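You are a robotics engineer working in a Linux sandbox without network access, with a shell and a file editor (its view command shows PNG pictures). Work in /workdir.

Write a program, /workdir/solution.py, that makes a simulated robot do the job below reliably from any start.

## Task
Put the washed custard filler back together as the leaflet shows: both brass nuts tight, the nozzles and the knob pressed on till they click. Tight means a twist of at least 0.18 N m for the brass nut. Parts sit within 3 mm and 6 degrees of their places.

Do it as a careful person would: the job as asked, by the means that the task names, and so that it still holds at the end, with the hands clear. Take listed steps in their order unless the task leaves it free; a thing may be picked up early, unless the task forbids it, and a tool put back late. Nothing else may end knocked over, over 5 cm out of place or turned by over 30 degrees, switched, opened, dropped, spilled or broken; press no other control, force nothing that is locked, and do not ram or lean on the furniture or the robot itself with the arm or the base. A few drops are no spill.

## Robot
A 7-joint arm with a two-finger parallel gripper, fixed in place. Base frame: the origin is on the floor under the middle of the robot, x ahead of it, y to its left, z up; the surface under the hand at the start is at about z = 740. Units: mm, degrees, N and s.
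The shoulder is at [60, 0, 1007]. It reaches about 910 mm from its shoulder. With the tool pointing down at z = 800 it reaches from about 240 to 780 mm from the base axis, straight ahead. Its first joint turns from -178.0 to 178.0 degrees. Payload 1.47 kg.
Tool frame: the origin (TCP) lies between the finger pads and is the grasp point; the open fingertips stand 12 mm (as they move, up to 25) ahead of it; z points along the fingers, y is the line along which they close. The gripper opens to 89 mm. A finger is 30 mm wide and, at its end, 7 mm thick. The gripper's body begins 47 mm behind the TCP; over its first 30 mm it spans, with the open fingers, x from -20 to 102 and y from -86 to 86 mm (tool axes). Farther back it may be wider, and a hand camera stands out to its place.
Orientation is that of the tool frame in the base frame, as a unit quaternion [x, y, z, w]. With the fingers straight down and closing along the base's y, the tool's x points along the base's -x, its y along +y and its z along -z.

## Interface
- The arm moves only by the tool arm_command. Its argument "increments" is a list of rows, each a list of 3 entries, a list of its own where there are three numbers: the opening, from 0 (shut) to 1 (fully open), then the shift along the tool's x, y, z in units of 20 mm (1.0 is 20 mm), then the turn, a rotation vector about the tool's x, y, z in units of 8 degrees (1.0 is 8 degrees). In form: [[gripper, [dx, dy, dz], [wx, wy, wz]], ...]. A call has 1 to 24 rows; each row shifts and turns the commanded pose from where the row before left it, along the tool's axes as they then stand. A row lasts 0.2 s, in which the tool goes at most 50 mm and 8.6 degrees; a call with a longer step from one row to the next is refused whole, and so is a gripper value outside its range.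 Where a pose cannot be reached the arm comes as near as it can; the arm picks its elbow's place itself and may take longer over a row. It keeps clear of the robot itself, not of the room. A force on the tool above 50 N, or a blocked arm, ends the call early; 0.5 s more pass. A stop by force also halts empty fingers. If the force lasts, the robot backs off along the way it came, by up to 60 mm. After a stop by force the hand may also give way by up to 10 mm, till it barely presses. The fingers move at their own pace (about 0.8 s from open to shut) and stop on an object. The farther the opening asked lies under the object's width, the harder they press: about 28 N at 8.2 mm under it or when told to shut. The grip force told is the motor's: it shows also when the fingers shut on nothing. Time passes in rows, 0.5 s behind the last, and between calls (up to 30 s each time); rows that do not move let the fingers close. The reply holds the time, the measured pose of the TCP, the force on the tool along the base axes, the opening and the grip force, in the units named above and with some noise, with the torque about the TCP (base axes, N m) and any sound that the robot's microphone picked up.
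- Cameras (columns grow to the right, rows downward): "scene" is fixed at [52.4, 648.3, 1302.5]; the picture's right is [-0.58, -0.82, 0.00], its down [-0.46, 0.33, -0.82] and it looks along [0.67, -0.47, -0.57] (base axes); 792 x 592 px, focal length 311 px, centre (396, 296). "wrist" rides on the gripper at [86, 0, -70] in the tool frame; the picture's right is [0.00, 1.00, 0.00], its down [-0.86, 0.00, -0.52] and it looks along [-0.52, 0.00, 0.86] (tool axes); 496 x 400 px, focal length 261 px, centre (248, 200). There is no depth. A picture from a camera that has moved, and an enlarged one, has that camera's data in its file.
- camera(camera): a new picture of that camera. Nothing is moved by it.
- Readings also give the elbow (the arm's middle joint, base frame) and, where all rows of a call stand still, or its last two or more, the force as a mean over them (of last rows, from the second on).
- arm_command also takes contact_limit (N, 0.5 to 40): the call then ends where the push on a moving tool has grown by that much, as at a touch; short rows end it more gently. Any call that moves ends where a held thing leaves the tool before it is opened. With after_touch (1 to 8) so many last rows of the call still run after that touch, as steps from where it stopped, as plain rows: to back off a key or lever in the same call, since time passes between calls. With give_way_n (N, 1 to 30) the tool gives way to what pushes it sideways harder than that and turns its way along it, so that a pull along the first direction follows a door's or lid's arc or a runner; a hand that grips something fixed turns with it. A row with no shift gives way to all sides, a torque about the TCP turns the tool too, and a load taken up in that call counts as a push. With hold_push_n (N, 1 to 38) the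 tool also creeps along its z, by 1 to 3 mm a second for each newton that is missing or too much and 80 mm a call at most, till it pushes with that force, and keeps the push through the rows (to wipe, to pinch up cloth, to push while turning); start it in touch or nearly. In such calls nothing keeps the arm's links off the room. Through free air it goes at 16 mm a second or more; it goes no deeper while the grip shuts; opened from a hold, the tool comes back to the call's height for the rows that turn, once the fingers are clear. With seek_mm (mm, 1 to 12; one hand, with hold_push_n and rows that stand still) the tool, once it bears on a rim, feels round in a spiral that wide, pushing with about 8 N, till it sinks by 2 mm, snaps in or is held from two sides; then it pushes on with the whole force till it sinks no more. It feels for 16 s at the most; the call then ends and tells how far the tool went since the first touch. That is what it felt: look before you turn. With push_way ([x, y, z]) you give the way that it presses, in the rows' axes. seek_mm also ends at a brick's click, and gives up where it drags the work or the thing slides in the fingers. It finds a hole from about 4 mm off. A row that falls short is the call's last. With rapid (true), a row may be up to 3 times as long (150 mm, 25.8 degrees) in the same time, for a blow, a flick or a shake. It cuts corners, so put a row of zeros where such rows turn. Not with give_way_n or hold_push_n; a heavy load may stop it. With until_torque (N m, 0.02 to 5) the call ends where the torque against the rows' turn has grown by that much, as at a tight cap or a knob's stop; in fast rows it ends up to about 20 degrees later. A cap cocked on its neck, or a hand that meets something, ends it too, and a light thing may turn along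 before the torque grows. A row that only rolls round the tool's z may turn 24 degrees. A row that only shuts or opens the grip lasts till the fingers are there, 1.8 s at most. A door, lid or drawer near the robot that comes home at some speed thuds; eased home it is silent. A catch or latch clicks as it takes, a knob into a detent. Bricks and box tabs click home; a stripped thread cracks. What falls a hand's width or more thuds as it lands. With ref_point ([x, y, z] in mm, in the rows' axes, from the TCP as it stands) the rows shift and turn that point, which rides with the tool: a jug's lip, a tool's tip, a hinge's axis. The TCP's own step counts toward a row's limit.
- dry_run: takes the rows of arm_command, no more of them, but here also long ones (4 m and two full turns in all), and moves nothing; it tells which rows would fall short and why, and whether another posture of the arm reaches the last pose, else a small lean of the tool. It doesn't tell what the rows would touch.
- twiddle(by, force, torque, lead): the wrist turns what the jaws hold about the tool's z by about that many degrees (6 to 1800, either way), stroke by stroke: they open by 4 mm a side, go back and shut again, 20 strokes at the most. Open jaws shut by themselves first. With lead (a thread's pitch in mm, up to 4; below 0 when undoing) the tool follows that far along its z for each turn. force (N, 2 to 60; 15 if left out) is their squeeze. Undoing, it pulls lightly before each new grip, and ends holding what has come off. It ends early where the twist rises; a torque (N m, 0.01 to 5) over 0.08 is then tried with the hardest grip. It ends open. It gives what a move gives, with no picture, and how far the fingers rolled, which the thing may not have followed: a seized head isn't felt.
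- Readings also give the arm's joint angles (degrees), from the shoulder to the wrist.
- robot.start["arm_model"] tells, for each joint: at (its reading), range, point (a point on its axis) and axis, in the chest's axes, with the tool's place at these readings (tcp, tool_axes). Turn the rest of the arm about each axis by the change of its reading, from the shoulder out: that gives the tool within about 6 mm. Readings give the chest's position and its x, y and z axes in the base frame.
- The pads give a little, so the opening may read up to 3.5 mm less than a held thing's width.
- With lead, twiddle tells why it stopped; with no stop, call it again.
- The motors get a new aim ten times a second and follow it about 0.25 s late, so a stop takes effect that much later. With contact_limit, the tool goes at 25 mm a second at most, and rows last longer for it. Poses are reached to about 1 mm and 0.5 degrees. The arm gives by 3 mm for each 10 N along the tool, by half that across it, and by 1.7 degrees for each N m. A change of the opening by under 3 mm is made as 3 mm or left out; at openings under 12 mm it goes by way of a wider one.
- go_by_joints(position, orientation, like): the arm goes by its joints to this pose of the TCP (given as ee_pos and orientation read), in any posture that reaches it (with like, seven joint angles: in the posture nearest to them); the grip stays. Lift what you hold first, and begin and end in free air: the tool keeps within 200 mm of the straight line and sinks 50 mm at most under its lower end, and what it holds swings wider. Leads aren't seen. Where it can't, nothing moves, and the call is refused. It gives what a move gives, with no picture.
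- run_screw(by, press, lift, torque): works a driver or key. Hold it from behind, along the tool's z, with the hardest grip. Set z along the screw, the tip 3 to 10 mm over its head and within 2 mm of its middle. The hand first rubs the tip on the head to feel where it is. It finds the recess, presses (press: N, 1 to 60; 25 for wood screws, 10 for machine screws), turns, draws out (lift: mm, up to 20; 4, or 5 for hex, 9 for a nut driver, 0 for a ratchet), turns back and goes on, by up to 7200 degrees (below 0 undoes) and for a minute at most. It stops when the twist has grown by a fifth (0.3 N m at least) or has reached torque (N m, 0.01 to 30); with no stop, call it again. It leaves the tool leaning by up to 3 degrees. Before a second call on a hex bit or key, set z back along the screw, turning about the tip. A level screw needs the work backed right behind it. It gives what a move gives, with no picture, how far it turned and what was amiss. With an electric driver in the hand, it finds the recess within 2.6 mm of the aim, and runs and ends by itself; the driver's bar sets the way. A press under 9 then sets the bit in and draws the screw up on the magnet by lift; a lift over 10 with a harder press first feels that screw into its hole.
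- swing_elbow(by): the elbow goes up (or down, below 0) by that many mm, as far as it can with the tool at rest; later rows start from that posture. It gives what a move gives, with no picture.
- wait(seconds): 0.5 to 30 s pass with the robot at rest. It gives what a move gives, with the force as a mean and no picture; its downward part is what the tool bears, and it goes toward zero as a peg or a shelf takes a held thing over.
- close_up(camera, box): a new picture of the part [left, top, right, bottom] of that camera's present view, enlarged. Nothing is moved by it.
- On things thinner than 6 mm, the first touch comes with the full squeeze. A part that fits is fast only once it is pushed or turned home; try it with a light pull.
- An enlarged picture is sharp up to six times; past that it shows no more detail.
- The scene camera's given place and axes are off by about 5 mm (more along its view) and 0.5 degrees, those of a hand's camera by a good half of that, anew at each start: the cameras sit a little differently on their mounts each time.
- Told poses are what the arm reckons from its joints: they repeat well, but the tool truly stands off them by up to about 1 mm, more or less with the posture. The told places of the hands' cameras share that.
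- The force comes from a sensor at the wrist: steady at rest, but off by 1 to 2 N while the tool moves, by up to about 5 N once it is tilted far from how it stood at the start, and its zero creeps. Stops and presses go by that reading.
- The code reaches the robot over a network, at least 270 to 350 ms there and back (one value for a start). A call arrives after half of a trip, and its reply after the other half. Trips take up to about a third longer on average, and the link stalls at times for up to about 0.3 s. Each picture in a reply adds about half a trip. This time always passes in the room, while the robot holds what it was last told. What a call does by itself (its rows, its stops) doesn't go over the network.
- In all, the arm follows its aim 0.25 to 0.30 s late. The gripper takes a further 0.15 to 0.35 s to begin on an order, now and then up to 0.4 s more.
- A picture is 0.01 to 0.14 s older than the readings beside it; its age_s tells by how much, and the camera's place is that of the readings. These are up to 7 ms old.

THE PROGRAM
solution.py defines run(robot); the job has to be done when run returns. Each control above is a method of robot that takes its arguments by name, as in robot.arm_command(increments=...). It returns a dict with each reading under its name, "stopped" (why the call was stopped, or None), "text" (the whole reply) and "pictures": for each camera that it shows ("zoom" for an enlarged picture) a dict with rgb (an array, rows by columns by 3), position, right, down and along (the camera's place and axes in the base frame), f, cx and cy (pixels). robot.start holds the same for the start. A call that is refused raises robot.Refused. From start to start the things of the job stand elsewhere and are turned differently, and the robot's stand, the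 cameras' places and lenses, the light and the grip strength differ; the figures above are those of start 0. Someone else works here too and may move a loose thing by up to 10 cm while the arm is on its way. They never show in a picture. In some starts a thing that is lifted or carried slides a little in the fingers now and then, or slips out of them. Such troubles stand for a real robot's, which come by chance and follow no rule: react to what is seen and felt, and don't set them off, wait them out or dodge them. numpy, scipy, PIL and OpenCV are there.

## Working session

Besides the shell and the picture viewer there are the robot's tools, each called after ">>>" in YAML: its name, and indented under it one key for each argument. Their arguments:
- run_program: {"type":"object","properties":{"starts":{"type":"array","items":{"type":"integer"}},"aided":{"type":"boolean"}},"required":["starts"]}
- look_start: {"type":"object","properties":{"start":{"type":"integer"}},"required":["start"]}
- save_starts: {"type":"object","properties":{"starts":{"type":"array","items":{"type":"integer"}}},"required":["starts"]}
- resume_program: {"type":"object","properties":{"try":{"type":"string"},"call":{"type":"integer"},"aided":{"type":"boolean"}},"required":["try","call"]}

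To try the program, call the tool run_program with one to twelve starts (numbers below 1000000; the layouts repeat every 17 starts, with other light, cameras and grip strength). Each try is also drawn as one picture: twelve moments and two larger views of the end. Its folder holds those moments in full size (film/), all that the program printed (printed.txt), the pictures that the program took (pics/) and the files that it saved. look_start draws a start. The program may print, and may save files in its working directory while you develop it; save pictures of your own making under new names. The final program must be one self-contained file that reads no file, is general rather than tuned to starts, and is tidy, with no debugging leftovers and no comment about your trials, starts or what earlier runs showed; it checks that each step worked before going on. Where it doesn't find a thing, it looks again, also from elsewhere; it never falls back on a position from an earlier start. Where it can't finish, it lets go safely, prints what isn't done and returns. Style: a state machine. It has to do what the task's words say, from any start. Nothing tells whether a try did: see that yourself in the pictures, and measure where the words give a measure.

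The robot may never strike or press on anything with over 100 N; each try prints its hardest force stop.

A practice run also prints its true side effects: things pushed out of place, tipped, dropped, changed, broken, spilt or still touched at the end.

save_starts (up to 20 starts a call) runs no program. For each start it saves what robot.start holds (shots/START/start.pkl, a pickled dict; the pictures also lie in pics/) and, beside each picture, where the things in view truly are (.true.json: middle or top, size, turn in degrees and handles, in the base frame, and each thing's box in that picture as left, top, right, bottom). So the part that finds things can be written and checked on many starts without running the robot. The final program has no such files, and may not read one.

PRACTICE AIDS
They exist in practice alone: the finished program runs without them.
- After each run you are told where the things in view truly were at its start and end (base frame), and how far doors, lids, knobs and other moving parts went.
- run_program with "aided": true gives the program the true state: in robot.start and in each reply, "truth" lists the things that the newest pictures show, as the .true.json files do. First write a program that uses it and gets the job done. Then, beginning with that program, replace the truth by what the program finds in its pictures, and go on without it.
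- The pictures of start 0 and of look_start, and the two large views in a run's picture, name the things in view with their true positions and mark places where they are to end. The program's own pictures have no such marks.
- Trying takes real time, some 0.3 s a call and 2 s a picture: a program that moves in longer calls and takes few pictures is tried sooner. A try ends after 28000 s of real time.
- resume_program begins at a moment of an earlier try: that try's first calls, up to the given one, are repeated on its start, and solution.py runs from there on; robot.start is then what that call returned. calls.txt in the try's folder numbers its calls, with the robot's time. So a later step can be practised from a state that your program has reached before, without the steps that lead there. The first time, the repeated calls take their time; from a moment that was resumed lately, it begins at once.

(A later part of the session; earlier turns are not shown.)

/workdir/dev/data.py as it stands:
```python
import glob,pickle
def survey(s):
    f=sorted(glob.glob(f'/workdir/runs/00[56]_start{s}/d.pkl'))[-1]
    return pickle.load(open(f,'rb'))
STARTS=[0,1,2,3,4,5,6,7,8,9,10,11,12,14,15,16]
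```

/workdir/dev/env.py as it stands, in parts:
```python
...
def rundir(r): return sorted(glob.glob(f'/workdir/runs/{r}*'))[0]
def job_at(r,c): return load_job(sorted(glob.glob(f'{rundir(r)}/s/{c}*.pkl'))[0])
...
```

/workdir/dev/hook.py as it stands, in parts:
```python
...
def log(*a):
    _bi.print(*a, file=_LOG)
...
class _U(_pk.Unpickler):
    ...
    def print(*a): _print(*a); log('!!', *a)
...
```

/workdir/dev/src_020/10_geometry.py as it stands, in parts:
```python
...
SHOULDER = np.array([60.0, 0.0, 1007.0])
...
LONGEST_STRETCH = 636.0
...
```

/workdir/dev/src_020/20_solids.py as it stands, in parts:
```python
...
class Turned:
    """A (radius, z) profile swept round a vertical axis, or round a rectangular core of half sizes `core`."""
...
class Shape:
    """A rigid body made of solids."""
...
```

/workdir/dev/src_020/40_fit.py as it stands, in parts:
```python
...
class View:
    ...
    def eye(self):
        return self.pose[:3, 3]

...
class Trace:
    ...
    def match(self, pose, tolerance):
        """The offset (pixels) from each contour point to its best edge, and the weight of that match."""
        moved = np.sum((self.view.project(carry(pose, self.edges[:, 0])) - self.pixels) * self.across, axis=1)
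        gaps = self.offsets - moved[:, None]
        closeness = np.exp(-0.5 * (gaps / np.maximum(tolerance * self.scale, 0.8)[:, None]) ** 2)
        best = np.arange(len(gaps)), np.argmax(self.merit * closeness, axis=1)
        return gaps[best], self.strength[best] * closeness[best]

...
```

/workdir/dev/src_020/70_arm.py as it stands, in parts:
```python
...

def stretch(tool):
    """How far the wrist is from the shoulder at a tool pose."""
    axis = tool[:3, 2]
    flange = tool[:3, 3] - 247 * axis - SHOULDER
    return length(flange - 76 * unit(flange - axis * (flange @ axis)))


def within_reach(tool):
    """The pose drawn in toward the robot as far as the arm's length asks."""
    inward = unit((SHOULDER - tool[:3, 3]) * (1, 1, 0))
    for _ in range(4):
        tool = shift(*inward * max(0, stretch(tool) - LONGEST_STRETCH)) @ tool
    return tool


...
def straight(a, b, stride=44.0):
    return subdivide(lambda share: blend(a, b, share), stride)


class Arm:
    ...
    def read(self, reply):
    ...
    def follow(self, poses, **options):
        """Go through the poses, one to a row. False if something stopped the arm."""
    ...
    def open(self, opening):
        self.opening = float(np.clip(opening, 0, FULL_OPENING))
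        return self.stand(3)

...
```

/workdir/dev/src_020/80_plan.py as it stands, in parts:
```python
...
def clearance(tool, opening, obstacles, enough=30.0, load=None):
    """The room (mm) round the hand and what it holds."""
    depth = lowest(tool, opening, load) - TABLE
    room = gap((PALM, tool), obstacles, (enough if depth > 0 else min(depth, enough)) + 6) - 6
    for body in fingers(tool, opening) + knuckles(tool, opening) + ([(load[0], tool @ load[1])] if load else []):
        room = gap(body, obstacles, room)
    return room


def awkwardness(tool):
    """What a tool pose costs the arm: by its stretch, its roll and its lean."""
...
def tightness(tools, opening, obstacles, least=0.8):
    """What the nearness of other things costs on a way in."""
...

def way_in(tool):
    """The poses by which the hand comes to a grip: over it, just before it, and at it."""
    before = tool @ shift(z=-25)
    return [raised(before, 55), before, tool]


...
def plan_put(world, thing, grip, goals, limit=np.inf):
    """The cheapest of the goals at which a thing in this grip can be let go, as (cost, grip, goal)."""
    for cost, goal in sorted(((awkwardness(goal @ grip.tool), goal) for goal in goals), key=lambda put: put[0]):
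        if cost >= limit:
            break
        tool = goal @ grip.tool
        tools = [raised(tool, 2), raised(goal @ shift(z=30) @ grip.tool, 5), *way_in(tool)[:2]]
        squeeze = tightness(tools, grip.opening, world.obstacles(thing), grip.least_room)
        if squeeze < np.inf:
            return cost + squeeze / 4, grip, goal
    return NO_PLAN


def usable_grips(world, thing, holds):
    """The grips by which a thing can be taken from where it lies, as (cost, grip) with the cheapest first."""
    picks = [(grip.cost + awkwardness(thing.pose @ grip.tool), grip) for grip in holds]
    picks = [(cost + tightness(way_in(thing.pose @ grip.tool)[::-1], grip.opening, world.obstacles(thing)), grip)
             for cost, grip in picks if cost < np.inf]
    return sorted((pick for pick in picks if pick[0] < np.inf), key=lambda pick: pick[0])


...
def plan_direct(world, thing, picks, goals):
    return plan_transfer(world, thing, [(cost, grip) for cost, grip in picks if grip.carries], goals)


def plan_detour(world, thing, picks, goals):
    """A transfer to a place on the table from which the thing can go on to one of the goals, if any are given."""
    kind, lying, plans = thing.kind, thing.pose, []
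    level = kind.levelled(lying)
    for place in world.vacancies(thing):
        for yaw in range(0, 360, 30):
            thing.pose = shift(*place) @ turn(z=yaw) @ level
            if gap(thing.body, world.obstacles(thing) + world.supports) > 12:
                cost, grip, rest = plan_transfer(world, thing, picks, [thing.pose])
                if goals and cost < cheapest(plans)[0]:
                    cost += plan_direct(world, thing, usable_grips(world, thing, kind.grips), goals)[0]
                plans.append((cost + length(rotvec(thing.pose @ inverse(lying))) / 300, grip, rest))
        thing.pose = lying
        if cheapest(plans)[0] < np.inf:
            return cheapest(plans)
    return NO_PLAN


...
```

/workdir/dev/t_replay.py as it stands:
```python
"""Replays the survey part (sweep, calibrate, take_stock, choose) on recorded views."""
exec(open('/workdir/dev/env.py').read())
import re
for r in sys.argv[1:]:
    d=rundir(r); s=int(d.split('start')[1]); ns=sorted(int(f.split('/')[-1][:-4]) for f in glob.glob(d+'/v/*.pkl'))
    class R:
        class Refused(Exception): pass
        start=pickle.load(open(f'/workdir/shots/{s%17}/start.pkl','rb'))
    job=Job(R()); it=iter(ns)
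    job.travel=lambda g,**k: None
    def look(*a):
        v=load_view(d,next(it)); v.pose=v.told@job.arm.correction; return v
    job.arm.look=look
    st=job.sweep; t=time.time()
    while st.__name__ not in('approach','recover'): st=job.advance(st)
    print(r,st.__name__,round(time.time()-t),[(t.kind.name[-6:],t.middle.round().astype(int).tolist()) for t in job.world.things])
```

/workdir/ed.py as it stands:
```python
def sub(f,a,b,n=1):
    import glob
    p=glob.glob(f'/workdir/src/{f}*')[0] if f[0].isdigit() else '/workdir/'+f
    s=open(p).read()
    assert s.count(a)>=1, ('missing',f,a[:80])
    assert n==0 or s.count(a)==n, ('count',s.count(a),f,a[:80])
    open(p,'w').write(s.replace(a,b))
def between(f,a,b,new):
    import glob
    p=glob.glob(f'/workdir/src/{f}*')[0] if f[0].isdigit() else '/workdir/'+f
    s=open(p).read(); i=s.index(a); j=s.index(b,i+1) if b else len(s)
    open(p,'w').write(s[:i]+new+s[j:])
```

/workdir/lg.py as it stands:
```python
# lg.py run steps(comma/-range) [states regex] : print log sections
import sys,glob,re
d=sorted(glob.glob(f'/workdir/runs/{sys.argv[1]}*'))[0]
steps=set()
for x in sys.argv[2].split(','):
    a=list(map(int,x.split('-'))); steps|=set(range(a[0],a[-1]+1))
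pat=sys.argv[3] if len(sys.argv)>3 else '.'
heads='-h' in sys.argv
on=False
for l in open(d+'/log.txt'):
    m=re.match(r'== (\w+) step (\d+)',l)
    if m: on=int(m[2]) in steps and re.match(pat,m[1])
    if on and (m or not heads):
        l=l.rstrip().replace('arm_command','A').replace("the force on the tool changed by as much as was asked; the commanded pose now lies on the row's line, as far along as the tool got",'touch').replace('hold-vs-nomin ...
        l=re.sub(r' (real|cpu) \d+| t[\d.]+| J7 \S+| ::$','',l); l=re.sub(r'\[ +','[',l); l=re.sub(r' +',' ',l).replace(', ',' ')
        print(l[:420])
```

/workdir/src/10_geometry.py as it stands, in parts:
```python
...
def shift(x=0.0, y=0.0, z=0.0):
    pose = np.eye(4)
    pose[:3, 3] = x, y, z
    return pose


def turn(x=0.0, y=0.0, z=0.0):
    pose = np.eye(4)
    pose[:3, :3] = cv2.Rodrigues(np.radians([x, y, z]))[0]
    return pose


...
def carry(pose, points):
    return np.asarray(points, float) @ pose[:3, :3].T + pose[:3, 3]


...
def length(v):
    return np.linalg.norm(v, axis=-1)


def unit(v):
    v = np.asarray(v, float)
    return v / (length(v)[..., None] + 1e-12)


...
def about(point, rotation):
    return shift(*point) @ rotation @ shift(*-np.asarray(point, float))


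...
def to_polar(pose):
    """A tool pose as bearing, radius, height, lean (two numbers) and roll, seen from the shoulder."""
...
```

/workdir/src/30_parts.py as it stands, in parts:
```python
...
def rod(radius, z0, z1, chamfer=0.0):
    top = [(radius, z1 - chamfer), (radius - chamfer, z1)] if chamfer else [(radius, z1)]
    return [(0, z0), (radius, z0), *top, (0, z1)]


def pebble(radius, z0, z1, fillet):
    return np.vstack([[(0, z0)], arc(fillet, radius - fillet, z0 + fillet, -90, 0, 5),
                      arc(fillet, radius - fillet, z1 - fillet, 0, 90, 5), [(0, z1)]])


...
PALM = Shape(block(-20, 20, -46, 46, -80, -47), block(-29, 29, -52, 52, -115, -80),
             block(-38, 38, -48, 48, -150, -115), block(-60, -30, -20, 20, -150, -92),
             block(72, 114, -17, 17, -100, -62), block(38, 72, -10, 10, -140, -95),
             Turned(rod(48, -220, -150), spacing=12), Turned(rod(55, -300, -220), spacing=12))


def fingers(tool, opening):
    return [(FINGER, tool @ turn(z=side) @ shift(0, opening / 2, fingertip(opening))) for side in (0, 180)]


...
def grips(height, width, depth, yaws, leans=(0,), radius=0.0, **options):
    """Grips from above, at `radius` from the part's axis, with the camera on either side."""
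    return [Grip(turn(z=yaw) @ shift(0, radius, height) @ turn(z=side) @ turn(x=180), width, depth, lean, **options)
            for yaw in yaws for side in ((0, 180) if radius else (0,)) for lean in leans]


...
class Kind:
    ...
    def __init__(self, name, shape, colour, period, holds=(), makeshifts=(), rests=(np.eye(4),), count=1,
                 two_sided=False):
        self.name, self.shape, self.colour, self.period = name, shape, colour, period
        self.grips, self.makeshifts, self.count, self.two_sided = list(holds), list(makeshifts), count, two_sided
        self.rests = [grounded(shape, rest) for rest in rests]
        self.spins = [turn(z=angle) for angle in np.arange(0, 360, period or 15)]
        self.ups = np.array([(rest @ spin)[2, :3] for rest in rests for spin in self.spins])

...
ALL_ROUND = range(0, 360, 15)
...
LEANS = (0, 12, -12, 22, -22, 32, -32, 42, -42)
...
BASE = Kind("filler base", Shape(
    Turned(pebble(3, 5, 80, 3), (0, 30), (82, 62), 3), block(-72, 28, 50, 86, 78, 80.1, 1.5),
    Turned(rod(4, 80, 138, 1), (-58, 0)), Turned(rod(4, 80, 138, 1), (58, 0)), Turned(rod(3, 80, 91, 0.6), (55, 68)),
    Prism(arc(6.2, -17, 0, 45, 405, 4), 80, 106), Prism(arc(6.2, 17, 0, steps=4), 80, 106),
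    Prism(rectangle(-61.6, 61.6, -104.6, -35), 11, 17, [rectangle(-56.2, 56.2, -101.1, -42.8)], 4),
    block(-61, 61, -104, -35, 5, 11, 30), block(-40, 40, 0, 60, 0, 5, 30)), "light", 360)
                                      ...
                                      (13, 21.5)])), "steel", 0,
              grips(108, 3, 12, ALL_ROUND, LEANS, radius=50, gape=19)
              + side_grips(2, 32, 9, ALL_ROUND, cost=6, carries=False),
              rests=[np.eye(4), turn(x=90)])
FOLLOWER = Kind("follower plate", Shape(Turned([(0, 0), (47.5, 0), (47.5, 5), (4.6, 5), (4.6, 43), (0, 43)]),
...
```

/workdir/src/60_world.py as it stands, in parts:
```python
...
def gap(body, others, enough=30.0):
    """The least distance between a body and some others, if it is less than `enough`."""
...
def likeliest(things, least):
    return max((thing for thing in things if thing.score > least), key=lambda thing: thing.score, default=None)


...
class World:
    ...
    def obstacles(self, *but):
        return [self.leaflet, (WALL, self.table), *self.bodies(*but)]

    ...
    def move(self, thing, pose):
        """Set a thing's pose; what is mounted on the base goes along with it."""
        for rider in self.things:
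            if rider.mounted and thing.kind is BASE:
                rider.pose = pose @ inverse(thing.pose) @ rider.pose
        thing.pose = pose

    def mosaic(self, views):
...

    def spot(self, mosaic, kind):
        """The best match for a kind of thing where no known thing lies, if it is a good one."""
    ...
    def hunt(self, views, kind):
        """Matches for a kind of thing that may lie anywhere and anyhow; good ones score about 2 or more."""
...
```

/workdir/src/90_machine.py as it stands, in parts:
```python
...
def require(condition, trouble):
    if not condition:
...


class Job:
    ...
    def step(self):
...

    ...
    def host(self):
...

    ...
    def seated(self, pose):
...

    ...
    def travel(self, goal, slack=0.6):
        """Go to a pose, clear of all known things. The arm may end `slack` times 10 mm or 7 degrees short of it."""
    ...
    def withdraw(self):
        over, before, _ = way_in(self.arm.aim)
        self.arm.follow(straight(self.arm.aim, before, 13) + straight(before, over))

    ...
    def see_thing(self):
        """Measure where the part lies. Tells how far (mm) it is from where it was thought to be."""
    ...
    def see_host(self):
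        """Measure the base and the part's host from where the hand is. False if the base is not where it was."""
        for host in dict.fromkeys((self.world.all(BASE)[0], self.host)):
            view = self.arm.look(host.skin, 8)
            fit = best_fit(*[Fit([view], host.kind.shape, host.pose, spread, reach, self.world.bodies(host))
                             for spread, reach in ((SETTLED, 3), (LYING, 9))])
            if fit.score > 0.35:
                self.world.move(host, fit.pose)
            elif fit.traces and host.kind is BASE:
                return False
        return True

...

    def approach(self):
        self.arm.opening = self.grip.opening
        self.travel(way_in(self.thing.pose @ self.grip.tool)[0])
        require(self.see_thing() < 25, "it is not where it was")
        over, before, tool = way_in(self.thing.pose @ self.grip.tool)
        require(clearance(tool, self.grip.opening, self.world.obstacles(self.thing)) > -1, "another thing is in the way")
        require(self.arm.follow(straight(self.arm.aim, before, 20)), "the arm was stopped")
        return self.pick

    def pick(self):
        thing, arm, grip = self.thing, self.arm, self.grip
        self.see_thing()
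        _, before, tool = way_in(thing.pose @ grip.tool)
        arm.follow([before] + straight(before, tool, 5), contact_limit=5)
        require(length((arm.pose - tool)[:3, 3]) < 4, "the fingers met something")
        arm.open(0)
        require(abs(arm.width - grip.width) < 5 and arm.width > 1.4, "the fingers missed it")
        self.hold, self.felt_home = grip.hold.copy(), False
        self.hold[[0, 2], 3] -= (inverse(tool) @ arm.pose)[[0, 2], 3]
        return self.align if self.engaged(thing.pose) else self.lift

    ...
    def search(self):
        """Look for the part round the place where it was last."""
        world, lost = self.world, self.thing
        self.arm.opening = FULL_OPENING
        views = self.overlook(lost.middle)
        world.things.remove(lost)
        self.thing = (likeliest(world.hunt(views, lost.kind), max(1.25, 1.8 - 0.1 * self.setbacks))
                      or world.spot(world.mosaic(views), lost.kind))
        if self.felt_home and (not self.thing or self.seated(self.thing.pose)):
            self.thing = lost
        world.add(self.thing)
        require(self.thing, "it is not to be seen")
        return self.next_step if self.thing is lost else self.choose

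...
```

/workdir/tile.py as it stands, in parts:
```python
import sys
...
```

```bash
cd /workdir && export OMP_NUM_THREADS=1 && grep -h "stretched\|leant\|out of reach" runs/01[5-9]*/log.txt runs/020*/log.txt | cut -c1-330 | head -14; echo; for r in 015_start23 015_start32 020_start40 020_start42; do python3 lg.py $r 12 'pick' | grep -o ' w[0-9.]* g[12][0-9.]*' | tr '\n' ' '; done; python3 lg.py 020_start42 12 '.' -h | cut -c1-60 | tr '\n' ';'; python3 - <<'E'
import pickle
m=pickle.load(open('/workdir/shots/0/start.pkl','rb'))['arm_model']; print(); print(m)
E
```

```text
   #101 t214.3 arm_command[9]  p[330.1, 212.7, 959.3] F[0.0, 0.4, 0.2] T[-0.08, 0.01, 0.05] w88.4 g0.1 J7 -20.9 :: out of reach, approached as far as the arm can: row 7 (row 7: the arm would meet the robot's body; short by 7.0 mm and 4.0 degrees)
   #104 t218.8 arm_command[4]  p[330.2, 212.8, 959.3] F[0.1, 0.5, 0.3] T[-0.07, 0.01, 0.05] w46.4 g0.1 J7 -20.8 :: out of reach, approached as far as the arm can: row 1 (row 1: the arm would meet the robot's body; short by 13.0 mm and 0.0 degrees)
   #105 t220.7 arm_command[4]  p[330.1, 212.8, 960.3] F[-0.1, 0.3, 0.2] T[-0.06, -0.01, 0.04] w88.8 g0.0 J7 -20.8 :: out of reach, approached as far as the arm can: row 2 (row 2: the arm would meet the robot's body; short by 12.0 mm and 5.0 degrees)
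   #107 t224.1 arm_command[2]  p[330.1, 212.8, 960.3] F[-0.2, 0.4, 0.2] T[-0.08, -0.02, 0.04] w46.0 g0.0 J7 -20.8 :: out of reach, approached as far as the arm can: row 1 (row 1: the arm would meet the robot's body; short by 20.0 mm and 0.0 degrees)
   #217 t421.6 arm_command[6]  p[-115.4, 325.5, 1069.7] F[-0.2, 0.2, 0.4] T[-0.1, -0.03, 0.04] w88.4 g0.1 J7 20.1 :: out of reach, approached as far as the arm can: row 5 (row 5: the arm would meet the robot's body; short by 40.0 mm and 6.0 degrees)
   #170 t343.8 arm_command[6]  p[224.8, 373.0, 960.9] F[0.1, -0.1, 0.2] T[0.01, 0.0, -0.01] w88.8 g0.0 J7 -22.7 :: out of reach, approached as far as the arm can: row 2 (row 2: the arm would meet the robot's body; short by 15.0 mm and 6.0 degrees)
   #174 t350.4 arm_command[7]  p[225.4, 372.0, 1040.4] F[0.1, -0.6, 0.0] T[0.09, 0.01, -0.01] w88.3 g0.1 J7 -20.0 :: out of reach, approached as far as the arm can: row 1 (row 1: the arm would meet the robot's body; short by 17.0 mm and 6.0 degrees)
   #171 t343.7 swing_elbow[0] {'by': 200} p[223.4, 374.6, 929.4] F[0.1, -0.4, 0.0] T[0.06, 0.0, 0.0] w39.1 g0.0 J7 174,25,-113,132,26,61,-17,-39,59,1281 :: out of reach, approached as far as the arm can: row 1
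   #173 t345.8 arm_command[4]  p[229.1, 365.1, 934.0] F[-0.2, -0.4, 0.0] T[0.05, -0.04, -0.01] w88.8 g0.0 J7 175,32,-116,136,34,60,-24,-74,58,1267 :: out of reach, approached as far as the arm can: row 1 (row 1: the arm would meet the robot's body; short by 7.0 mm and 2.0 degrees)
   #174 t346.8 arm_command[10]  p[229.1, 365.5, 938.3] F[-0.1, -0.3, 0.2] T[0.04, -0.02, 0.0] w88.8 g0.1 J7 176,33,-117,136,34,61,-24,-75,58,1266 :: out of reach, approached as far as the arm can: row 1 (row 1: the arm would meet the robot's body; short by 30.0 mm and 0.0 degrees)
   #175 t348.0 swing_elbow[0] {'by': 200} p[229.1, 365.6, 938.2] F[-0.2, -0.2, 0.1] T[0.02, -0.03, 0.0] w88.8 g0.0 J7 175,33,-117,135,34,61,-24,-75,58,1266 :: out of reach, approached as far as the arm can: row 1
   #176 t349.1 arm_command[13]  p[229.1, 365.6, 938.3] F[-0.1, -0.3, 0.2] T[0.05, -0.02, 0.0] w88.8 g0.1 J7 175,33,-117,135,34,61,-24,-75,58,1266 :: out of reach, approached as far as the arm can: row 1 (row 1: the arm would meet the robot's body; short by 44.0 mm and 0.0 degrees)
   #177 t350.2 swing_elbow[0] {'by': 200} p[229.1, 365.6, 938.3] F[-0.1, -0.2, 0.2] T[0.03, -0.02, 0.0] w88.8 g0.0 J7 175,33,-117,135,34,61,-24,-75,58,1266 :: out of reach, approached as far as the arm can: row 1
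   #178 t351.3 arm_command[7]  p[229.1, 365.6, 938.3] F[0.0, -0.2, 0.0] T[0.03, -0.01, 0.0] w88.8 g0.1 J7 175,33,-117,135,34,61,-24,-75,58,1266 :: out of reach, approached as far as the arm can: row 1 (row 1: the arm would meet the robot's body; short by 44.0 mm and 0.0 degrees)

 w6.8 g28.0  w32.9 g28.1  w32.6 g27.7  w6.7 g27.7 == choose step 12 hopper call 396;== recover step 12 hopper call 396;== sweep step 12 hopper call 397;== recover step 12 hopper call 435;== sweep step 12 hopper call 436;== recover step 12 hopper call 437;== sweep step 12 hopper call 438;== take_stock step 12 hopper call 474;== scour step 12 hopper call 474;== search step 12 hopper call 474;== choose step 12 hopper call 481;== approach step 12 hopper call 481;== pick step 12 hopper call 485;== lift step 12 hopper call 488 H [-0.15 0. -0.15] [0. 0. 0.;== carry step 12 hopper call 490 H [1.59 -0.53 -0.09] [-0.27;== set_down step 12 hopper call 490 H [1.59 -0.53 -0.09] [-0;== choose step 12 hopper call 495;== approach step 12 hopper call 495;== pick step 12 hopper call 499;== recover step 12 hopper call 501;== search step 12 hopper call 504;== choose step 12 hopper call 510;== approach step 12 hopper call 510;== recover step 12 hopper call 514;== search step 12 hopper call 517;== choose step 12 hopper call 523;== approach step 12 hopper call 523;== recover step 12 hopper call 527;== search step 12 hopper call 530;== choose step 12 hopper call 536;== approach step 12 hopper call 536;== pick step 12 hopper call 540;== lift step 12 hopper call 543 H [-0.07 0. -0.1 ] [0. 0. 0.;== carry step 12 hopper call 546 H [0.22 -0.23 -1.26] [0. 1.;== set_down step 12 hopper call 546 H [0.22 -0.23 -1.26] [0.;== choose step 12 hopper call 551;== approach step 12 hopper call 551;== pick step 12 hopper call 555;== lift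 step 12 hopper call 558 H [-0.55 0. 0.04] [0. 0. 0.];== carry step 12 hopper call 560 H [5.73 -1.93 -2.64] [-0.54;== align step 12 hopper call 563 H [5.73 -1.93 -2.64] [-0.54;== insert step 12 hopper call 567 H [5.79 -1.95 -2.7 ] [-0.3;== release step 12 hopper call 568 H [5.79 -1.95 -2.7 ] [-0.;== verify step 12 hopper call 570;== next_step step 12 hopper call 571;
{'at': [71.03, -31.42, -38.23, 122.22, -18.93, 83.75, -140.77], 'range': [[-175.0, 175.0], [-116.0, 118.0], [-175.0, 175.0], [-3.0, 181.0], [-175.0, 175.0], [-95.0, 178.0], [-175.0, 175.0]], 'point': [[60.0, 0.0, 0.0], [60.0, 0.0, 0.0], [10.3, -144.4, 250.0], [52.5, -121.7, 271.5], [338.2, 79.3, 307.2], [338.2, 79.3, 307.2], [397.1, 127.4, 210.2]], 'axis': [[0.0, 0.0, 1.0], [-0.9457, 0.3251, 0.0], [-0.1695, -0.493, 0.8534], [-0.5712, 0.7547, 0.3226], [0.7698, 0.629, -0.1086], [-0.6327, 0.7744, 0.0001], [0.0002, 0.0003, -1.0]], 'slides': [False, False, False, False, False, False, False], 'tcp': [397.1, 127.4, 60.5], 'tool_axes': [[-1.0, -0.0004, -0.0002], [-0.0004, 1.0, 0.0003], [0.0002, 0.0003, -1.0]]}
```

```bash
cd /workdir && export OMP_NUM_THREADS=1 && cat > dev/fk.py <<'E'
_M=pickle.load(open('/workdir/shots/0/start.pkl','rb'))['arm_model']
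def fk(j):
    T=shift(z=1007); P=[];A=[]
    for p,a,q0,q in zip(_M['point'],_M['axis'],_M['at'],j):
        P.append(carry(T,p)); A.append(T[:3,:3]@a); T=T@about(p,turn(*unit(a)*(q-q0)))
    tool=shift(*_M['tcp']); tool[:3,:3]=np.array(_M['tool_axes']).T
    return np.array(P),np.array(A),T@tool
E
cat > /tmp/t.py <<'E'
exec(open('/workdir/dev/env.py').read()); exec(open('/workdir/dev/fk.py').read())
import re
job=job_at('020_start42','510_'); W=job.world
for l in open(rundir('020_start42')+'/log.txt'):
    m=re.match(r'\s+#(\d+) .* J7 (\S+) ::(.*)',l)
    if m and 495<=int(m[1])<=560:
        j=list(map(float,m[2].split(',')))[:7]; P,A,tool=fk(j)
        near=min((float(length(carry(p,s.skin)-P[5]).min()),t.kind.name) for t in W.things for s,p in [t.body])
        print(m[1],j,'polar',to_polar(tool).round(),'stretch',round(stretch(tool)),'true',round(length(P[5]-SHOULDER)),'wrist',P[5].round(),round(near[0]),near[1],m[3][:110])
E
python3 /tmp/t.py | sed 's/\.0//g'
```

```text
495 [55, 66, -55, 49, 48, 67, 82] polar [ 31. 757. 888.  -5. -15. -97.] stretch 629 true 632 wrist [ 571.  359. 1105.] 258 brass nut  
497 [16, 66, -23, 47, 87, 76, 22] polar [ 21. 779. 900.  55. -29. -65.] stretch 629 true 635 wrist [ 689.   79. 1034.] 260 follower plate  
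499 [12, 79, -21, 31, 87, 76, 24] polar [ 21. 789. 849.  56. -28. -64.] stretch 644 true 647 wrist [702.  77. 978.] 207 follower plate  
501 [8, 83, -6, 23, 71, 71, 28] polar [ 20. 796. 844.  54. -29. -64.] stretch 647 true 649 wrist [703.  78. 971.] 200 follower plate  out of reach, approached as far as the arm can: row 4 (row 4: the arm is stretched; short by 6 mm and 0 d
502 [8, 83, -6, 23, 71, 71, 28] polar [ 20. 796. 844.  54. -29. -64.] stretch 647 true 649 wrist [703.  78. 971.] 200 follower plate  
503 [8, 83, -6, 23, 71, 71, 28] polar [ 20. 796. 844.  54. -29. -64.] stretch 647 true 649 wrist [703.  78. 971.] 200 follower plate  
504 [8, 66, -6, 43, 71, 72, 25] polar [ 20. 780. 909.  55. -28. -64.] stretch 634 true 639 wrist [ 695.   65. 1041.] 269 follower plate  
506 [45, 29, -30, 92, 23, 37, -14] polar [ 20. 692. 967.   0. -27.  -0.] stretch 533 true 535 wrist [ 536.  195. 1154.] 306 brass nut  
509 [55, 28, -26, 92, 20, 37, -12] polar [ 34. 691. 968.   0. -27.  -0.] stretch 533 true 535 wrist [ 480.  296. 1156.] 279 filler base  
512 [43, 46, -14, 100, 0, -22, -78] polar [ 31. 753. 871.  -5. -57.  85.] stretch 508 true 509 wrist [488. 266. 941.] 79 brass nut  
514 [43, 51, -15, 98, 1, -27, -77] polar [ 31. 757. 847.  -5. -60.  85.] stretch 515 true 515 wrist [493. 261. 908.] 60 brass nut  the wrist leant on something, up to 36 N | stops so far: 1 | stopped in row 3: the arm was blocked (hand on s
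515 [43, 51, -15, 98, 1, -27, -77] polar [ 31. 757. 847.  -5. -60.  85.] stretch 515 true 515 wrist [493. 261. 908.] 60 brass nut  the wrist leant on something, up to 4 N | stops so far: 1
516 [43, 51, -15, 98, 1, -27, -77] polar [ 31. 757. 847.  -5. -60.  85.] stretch 515 true 515 wrist [493. 261. 908.] 60 brass nut  the wrist leant on something, up to 5 N | stops so far: 1
517 [46, 39, -17, 107, 0, -24, -78] polar [ 31. 733. 912.  -5. -60.  85.] stretch 483 true 483 wrist [469. 254. 972.] 106 brass nut  the wrist leant on something, up to 7 N | stops so far: 1
519 [44, 29, -29, 92, 23, 37, -14] polar [ 20. 691. 964.   1. -27.  -0.] stretch 533 true 535 wrist [ 538.  193. 1152.] 306 brass nut  stops so far: 1
522 [53, 28, -23, 92, 18, 37, -11] polar [ 34. 690. 962.   1. -26.  -0.] stretch 534 true 535 wrist [ 480.  299. 1152.] 275 filler base  stops so far: 1
525 [42, 44, -13, 98, -4, -14, -76] polar [ 32. 756. 877.  -4. -53.  86.] stretch 515 true 515 wrist [496. 271. 966.] 102 brass nut  stops so far: 1
527 [43, 51, -15, 98, -2, -25, -75] polar [ 31. 754. 837.  -4. -57.  86.] stretch 515 true 515 wrist [493. 261. 908.] 60 brass nut  the wrist leant on something, up to 18 N | stops so far: 2 | stopped in row 3: the arm was blocked; the comma
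528 [43, 51, -15, 98, -2, -25, -75] polar [ 31. 754. 837.  -4. -57.  86.] stretch 515 true 515 wrist [493. 261. 908.] 60 brass nut  stops so far: 2
529 [43, 51, -15, 98, -2, -25, -75] polar [ 31. 754. 837.  -4. -57.  86.] stretch 515 true 515 wrist [493. 261. 908.] 60 brass nut  stops so far: 2
530 [45, 38, -16, 106, -3, -21, -76] polar [ 32. 736. 917.  -4. -58.  85.] stretch 487 true 487 wrist [473. 256. 984.] 116 brass nut  stops so far: 2
532 [42, 29, -28, 92, 21, 37, -13] polar [ 19. 691. 962.  -0. -26.   0.] stretch 533 true 535 wrist [ 542.  183. 1150.] 309 brass nut  stops so far: 2
535 [53, 28, -22, 92, 16, 36, -10] polar [ 35. 692. 963.  -0. -26.   0.] stretch 534 true 535 wrist [ 476.  305. 1150.] 274 filler base  stops so far: 2
538 [40, 43, -10, 97, -4, -9, -77] polar [ 32. 755. 874.  -4. -50.  85.] stretch 518 true 519 wrist [498. 276. 977.] 110 brass nut  stops so far: 2
540 [37, 49, -8, 92, -5, -6, -77] polar [ 31. 760. 825.  -4. -45.  85.] stretch 535 true 535 wrist [516. 274. 945.] 92 brass nut  stops so far: 2
542 [36, 54, -7, 86, -6, -5, -77] polar [ 31. 776. 806.  -3. -45.  86.] stretch 553 true 554 wrist [529. 282. 926.] 87 brass nut  stops so far: 2
543 [36, 54, -7, 86, -5, -5, -77] polar [ 31. 776. 806.  -3. -45.  85.] stretch 553 true 554 wrist [529. 282. 926.] 87 brass nut  stops so far: 2
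544 [36, 53, -6, 86, -6, -4, -77] polar [ 32. 777. 815.  -3. -45.  86.] stretch 553 true 554 wrist [527. 289. 935.] 89 brass nut  stops so far: 2
548 [59, 71, -42, 64, 10, 22, -42] polar [ 31. 805. 803. -25. -37.  56.] stretch 607 true 608 wrist [538. 371. 945.] 113 pump cover  stops so far: 2
549 [60, 72, -43, 64, 9, 22, -42] polar [ 31. 803. 798. -26. -37.  57.] stretch 607 true 608 wrist [533. 375. 938.] 108 pump cover  stops so far: 2
550 [60, 72, -43, 64, 9, 22, -42] polar [ 31. 803. 798. -26. -37.  57.] stretch 607 true 608 wrist [533. 375. 938.] 108 pump cover  stops so far: 2
551 [64, 61, -44, 72, 7, 24, -44] polar [ 32. 790. 876. -26. -37.  56.] stretch 590 true 591 wrist [ 516.  375. 1013.] 159 brass nut  stops so far: 2
553 [-1, 48, 14, 78, 57, 58, -114] polar [ 22. 702. 874.  52. -24.  66.] stretch 566 true 576 wrist [ 630.   80. 1034.] 268 hopper lid  stops so far: 2
555 [-1, 57, 15, 72, 56, 59, -117] polar [ 23. 707. 819.  54. -23.  67.] stretch 582 true 591 wrist [644.  82. 977.] 217 hopper lid  stops so far: 2
557 [1, 60, 15, 69, 56, 57, -116] polar [ 24. 719. 803.  53. -24.  65.] stretch 589 true 597 wrist [647.  99. 963.] 210 follower plate  stops so far: 2
558 [1, 60, 15, 69, 56, 57, -116] polar [ 24. 719. 803.  53. -24.  65.] stretch 589 true 597 wrist [647.  99. 963.] 210 follower plate  stops so far: 2
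559 [2, 55, 13, 70, 56, 60, -114] polar [ 24. 718. 849.  53. -23.  67.] stretch 587 true 595 wrist [ 647.   99. 1006.] 246 follower plate  stops so far: 2
```

```bash
cd /workdir && export OMP_NUM_THREADS=1 && cat > /tmp/e.py <<'E'
from ed import *
sub('30','''

def fingers(tool, opening):''','''WRIST = Shape(Turned(pebble(62, -58, 58, 40), spacing=12))


def fingers(tool, opening):''') if 0 else None
sub('30','''Turned(rod(55, -300, -220), spacing=12))
''','''Turned(rod(55, -300, -220), spacing=12))
WRIST = Shape(Turned(pebble(62, -58, 58, 45), spacing=12))
''')
between('70','def stretch(tool):','def within_reach','''def wrist(tool):
    """Where the middle of the wrist is at a tool pose: behind the hand, and off its axis toward the shoulder."""
    axis = tool[:3, 2]
    flange = tool[:3, 3] - 247 * axis - SHOULDER
    return SHOULDER + flange - 76 * unit(flange - axis * (flange @ axis))


def stretch(tool):
    return length(wrist(tool) - SHOULDER)


''')
sub('80','''    room = gap((PALM, tool), obstacles, (enough if depth > 0 else min(depth, enough)) + 6) - 6
''','''    room = enough if depth > 0 else min(depth, enough)
    for body in ((PALM, tool), (WRIST, shift(*wrist(tool)))):
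        room = gap(body, obstacles, room + 6) - 6
''')
sub('80','def way_in(tool):','def way_in(tool, kind):')
sub('80','comes to a grip: over it','comes to a grip on a kind of part: over it')
sub('80','tool @ shift(z=-25)','tool @ shift(z=-kind.stand_off)')
sub('80','*way_in(tool)[:2]','*way_in(tool, thing.kind)[:2]')
between('80','    picks = [(grip.cost + awkwardness(thing.pose @ grip.tool), grip) for grip in holds]','    return sorted((pick for pick','''    picks, obstacles = [], world.obstacles(thing)
    for grip in holds:
        tool = thing.pose @ grip.tool
        cost = grip.cost + awkwardness(tool)
        if cost < np.inf:
            picks.append((cost + tightness(way_in(tool, thing.kind)[::-1], grip.opening, obstacles), grip))
''')
sub('80','''                    cost += plan_direct(world, thing, usable_grips(world, thing, kind.grips), goals)[0]
''','''                    handy = [hold for hold in kind.grips if stretch(thing.pose @ hold.tool) < LONGEST_STRETCH - 25]
                    cost += plan_direct(world, thing, usable_grips(world, thing, handy), goals)[0]
''')
sub('30','''                 two_sided=False):
        self.name, self.shape, self.colour, self.period = name, shape, colour, period
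''','''                 two_sided=False, stand_off=25.0):
        self.name, self.shape, self.colour, self.period, self.stand_off = name, shape, colour, period, stand_off
''')
sub('30','grips(108, 3, 12, ALL_ROUND, LEANS, radius=50, gape=19)','grips(108, 6.5, 12, ALL_ROUND, LEANS, radius=48.7, gape=20)')
sub('30','rests=[np.eye(4), turn(x=90)])','rests=[np.eye(4), turn(x=90)], stand_off=46)')
sub('90','way_in(self.arm.aim)','way_in(self.arm.aim, self.step.kind)')
between('90','    def approach(self):','    def pick(self):','''    def approach(self):
        thing, arm, grip = self.thing, self.arm, self.grip
        arm.opening = grip.opening
        self.travel(way_in(thing.pose @ grip.tool, thing.kind)[0])
        require(self.see_thing() < 25, "it is not where it was")
        _, before, tool = way_in(thing.pose @ grip.tool, thing.kind)
        require(stretch(tool) < LONGEST_STRETCH + 5, "it is out of reach")
        require(clearance(tool, grip.opening, self.world.obstacles(thing)) > -1, "another thing is in the way")
        require(arm.follow(straight(arm.aim, before, 20)), "the arm was stopped")
        return self.pick

''')
sub('90','''        _, before, tool = way_in(thing.pose @ grip.tool)
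''','''        _, before, tool = way_in(thing.pose @ grip.tool, thing.kind)
''')
sub('90','''            if fit.score > 0.35:
                self.world.move(host, fit.pose)
            elif fit.traces and host.kind is BASE:
''','''            in_view = sum(len(trace.edges) for trace in fit.traces) > 0.8 * host.kind.shape.radius
            if in_view and fit.score > 0.35:
                self.world.move(host, fit.pose)
            elif in_view and host.kind is BASE:
''')
sub('90','''        self.thing = (likeliest(world.hunt(views, lost.kind), max(1.25, 1.8 - 0.1 * self.setbacks))
                      or world.spot(world.mosaic(views), lost.kind))
        if self.felt_home and (not self.thing or self.seated(self.thing.pose)):
            self.thing = lost
''','''        found = likeliest(world.hunt(views, lost.kind), max(1.25, 1.8 - 0.1 * self.setbacks * (not self.felt_home)))
        if self.felt_home and (not found or self.seated(found.pose)):
            found = lost
        self.thing = found or world.spot(world.mosaic(views), lost.kind)
''')
E
PYTHONPATH=. python3 /tmp/e.py; grep -n "way_in" dev/t_*.py | cut -c1-120; (time python3 dev/t_replay.py 020_start26 020_start42 020_start50) 2>&1 | cut -c1-700 & python3 dev/t_replay.py 020_start40 016_start21 016_start28 016_start29 015_start32 | cut -c1-700; wait
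```

```text
020_start26 approach 35 [('r base', [459, 340, 809]), ('ousing', [334, 485, 752]), ('gasket', [145, 559, 754]), (' plate', [773, 110, 769]), (' plate', [82, 495, 758]), ('er lid', [648, -23, 757]), (' cover', [209, 622, 764]), ('p tray', [556, 53, 749]), ('e knob', [326, 220, 749]), ('hopper', [667, 106, 792]), (' stand', [648, 261, 749]), (' rotor', [394, 536, 751]), (' rotor', [303, 374, 751]), ('ss nut', [310, 286, 747]), ('ss nut', [226, 321, 747]), ('nozzle', [509, 101, 747]), ('nozzle', [468, 140, 747])]
020_start42 approach 106 [('r base', [408, 350, 809]), ('ousing', [292, 528, 752]), ('gasket', [104, 597, 755]), (' plate', [770, 164, 769]), (' plate', [48, 527, 758]), ('er lid', [583, 22, 757]), (' cover', [160, 667, 765]), ('p tray', [502, 102, 750]), ('e knob', [573, 441, 749]), (' stand', [600, 277, 750]), (' rotor', [247, 391, 751]), (' rotor', [173, 477, 751]), ('ss nut', [227, 309, 747]), ('ss nut', [339, 203, 747]), ('nozzle', [473, 159, 747]), ('nozzle', [419, 171, 747]), ('hopper', [744, 339, 792])]
020_start50 approach 37 [('r base', [337, 386, 810]), ('ousing', [229, 556, 753]), ('gasket', [33, 611, 755]), (' plate', [570, 178, 770]), (' plate', [-30, 547, 758]), ('er lid', [537, 15, 758]), (' cover', [96, 676, 766]), ('p tray', [438, 83, 750]), ('e knob', [656, 270, 750]), ('hopper', [556, 411, 792]), (' stand', [497, 270, 750]), (' rotor', [184, 426, 752]), (' rotor', [106, 455, 752]), ('ss nut', [423, 229, 748]), ('ss nut', [163, 349, 748]), ('nozzle', [393, 134, 748]), ('nozzle', [333, 195, 748])]

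real	2m59.247s
user	2m54.801s
sys	0m2.941s
020_start40 approach 34 [('r base', [473, 275, 809]), ('ousing', [363, 456, 752]), ('gasket', [204, 544, 752]), (' plate', [651, 392, 769]), (' plate', [139, 482, 758]), ('er lid', [701, -62, 757]), (' cover', [197, 675, 756]), ('p tray', [580, 19, 749]), ('e knob', [361, 162, 749]), ('hopper', [777, 305, 799]), (' stand', [653, 206, 749]), (' rotor', [310, 324, 751]), (' rotor', [247, 370, 751]), ('ss nut', [187, 346, 747]), ('ss nut', [320, 222, 747]), ('nozzle', [575, 109, 746]), ('nozzle', [502, 129, 747])]
016_start21 approach 40 [('r base', [464, 336, 808]), ('ousing', [364, 512, 751]), ('gasket', [135, 577, 753]), (' plate', [707, 42, 768]), (' plate', [68, 518, 757]), ('er lid', [649, -106, 756]), (' cover', [230, 660, 760]), ('p tray', [552, 68, 749]), ('e knob', [405, 180, 748]), ('hopper', [613, 231, 800]), (' rotor', [305, 394, 750]), (' rotor', [322, 261, 750]), ('ss nut', [161, 437, 746]), ('ss nut', [214, 384, 746]), ('nozzle', [461, 139, 746]), ('nozzle', [489, 90, 746])]
016_start28 approach 46 [('r base', [379, 339, 809]), ('ousing', [306, 540, 752]), ('gasket', [91, 591, 755]), (' plate', [700, 103, 769]), (' plate', [34, 522, 759]), ('er lid', [607, -7, 757]), (' cover', [76, 696, 752]), ('p tray', [500, 96, 750]), ('e knob', [134, 411, 749]), ('hopper', [591, 439, 801]), (' stand', [549, 245, 750]), (' rotor', [251, 202, 751]), (' rotor', [188, 497, 751]), ('ss nut', [265, 418, 747]), ('ss nut', [240, 464, 747]), ('nozzle', [430, 119, 747]), ('nozzle', [399, 159, 747])]
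016_start29 approach 101 [('r base', [355, 378, 809]), ('ousing', [235, 546, 752]), ('gasket', [17, 614, 754]), (' plate', [626, 113, 770]), (' plate', [-52, 555, 758]), ('er lid', [505, -1, 757]), ('p tray', [469, 129, 750]), ('e knob', [457, 229, 749]), ('hopper', [564, 307, 800]), (' rotor', [79, 495, 752]), (' rotor', [179, 445, 752]), ('ss nut', [211, 279, 747]), ('ss nut', [132, 400, 748]), ('nozzle', [373, 132, 747]), ('nozzle', [342, 177, 747]), (' cover', [29, 743, 760])]
015_start32 approach 40 [('r base', [404, 303, 810]), ('ousing', [295, 467, 753]), ('gasket', [129, 554, 751]), (' plate', [780, 89, 770]), (' plate', [63, 491, 760]), ('er lid', [614, -65, 758]), (' cover', [195, 617, 762]), ('p tray', [527, 67, 751]), ('e knob', [251, 345, 750]), ('hopper', [686, 309, 801]), (' stand', [583, 210, 751]), (' rotor', [211, 281, 752]), (' rotor', [258, 209, 752]), ('ss nut', [190, 390, 748]), ('ss nut', [154, 319, 748]), ('nozzle', [449, 148, 748]), ('nozzle', [444, 69, 748])]
```

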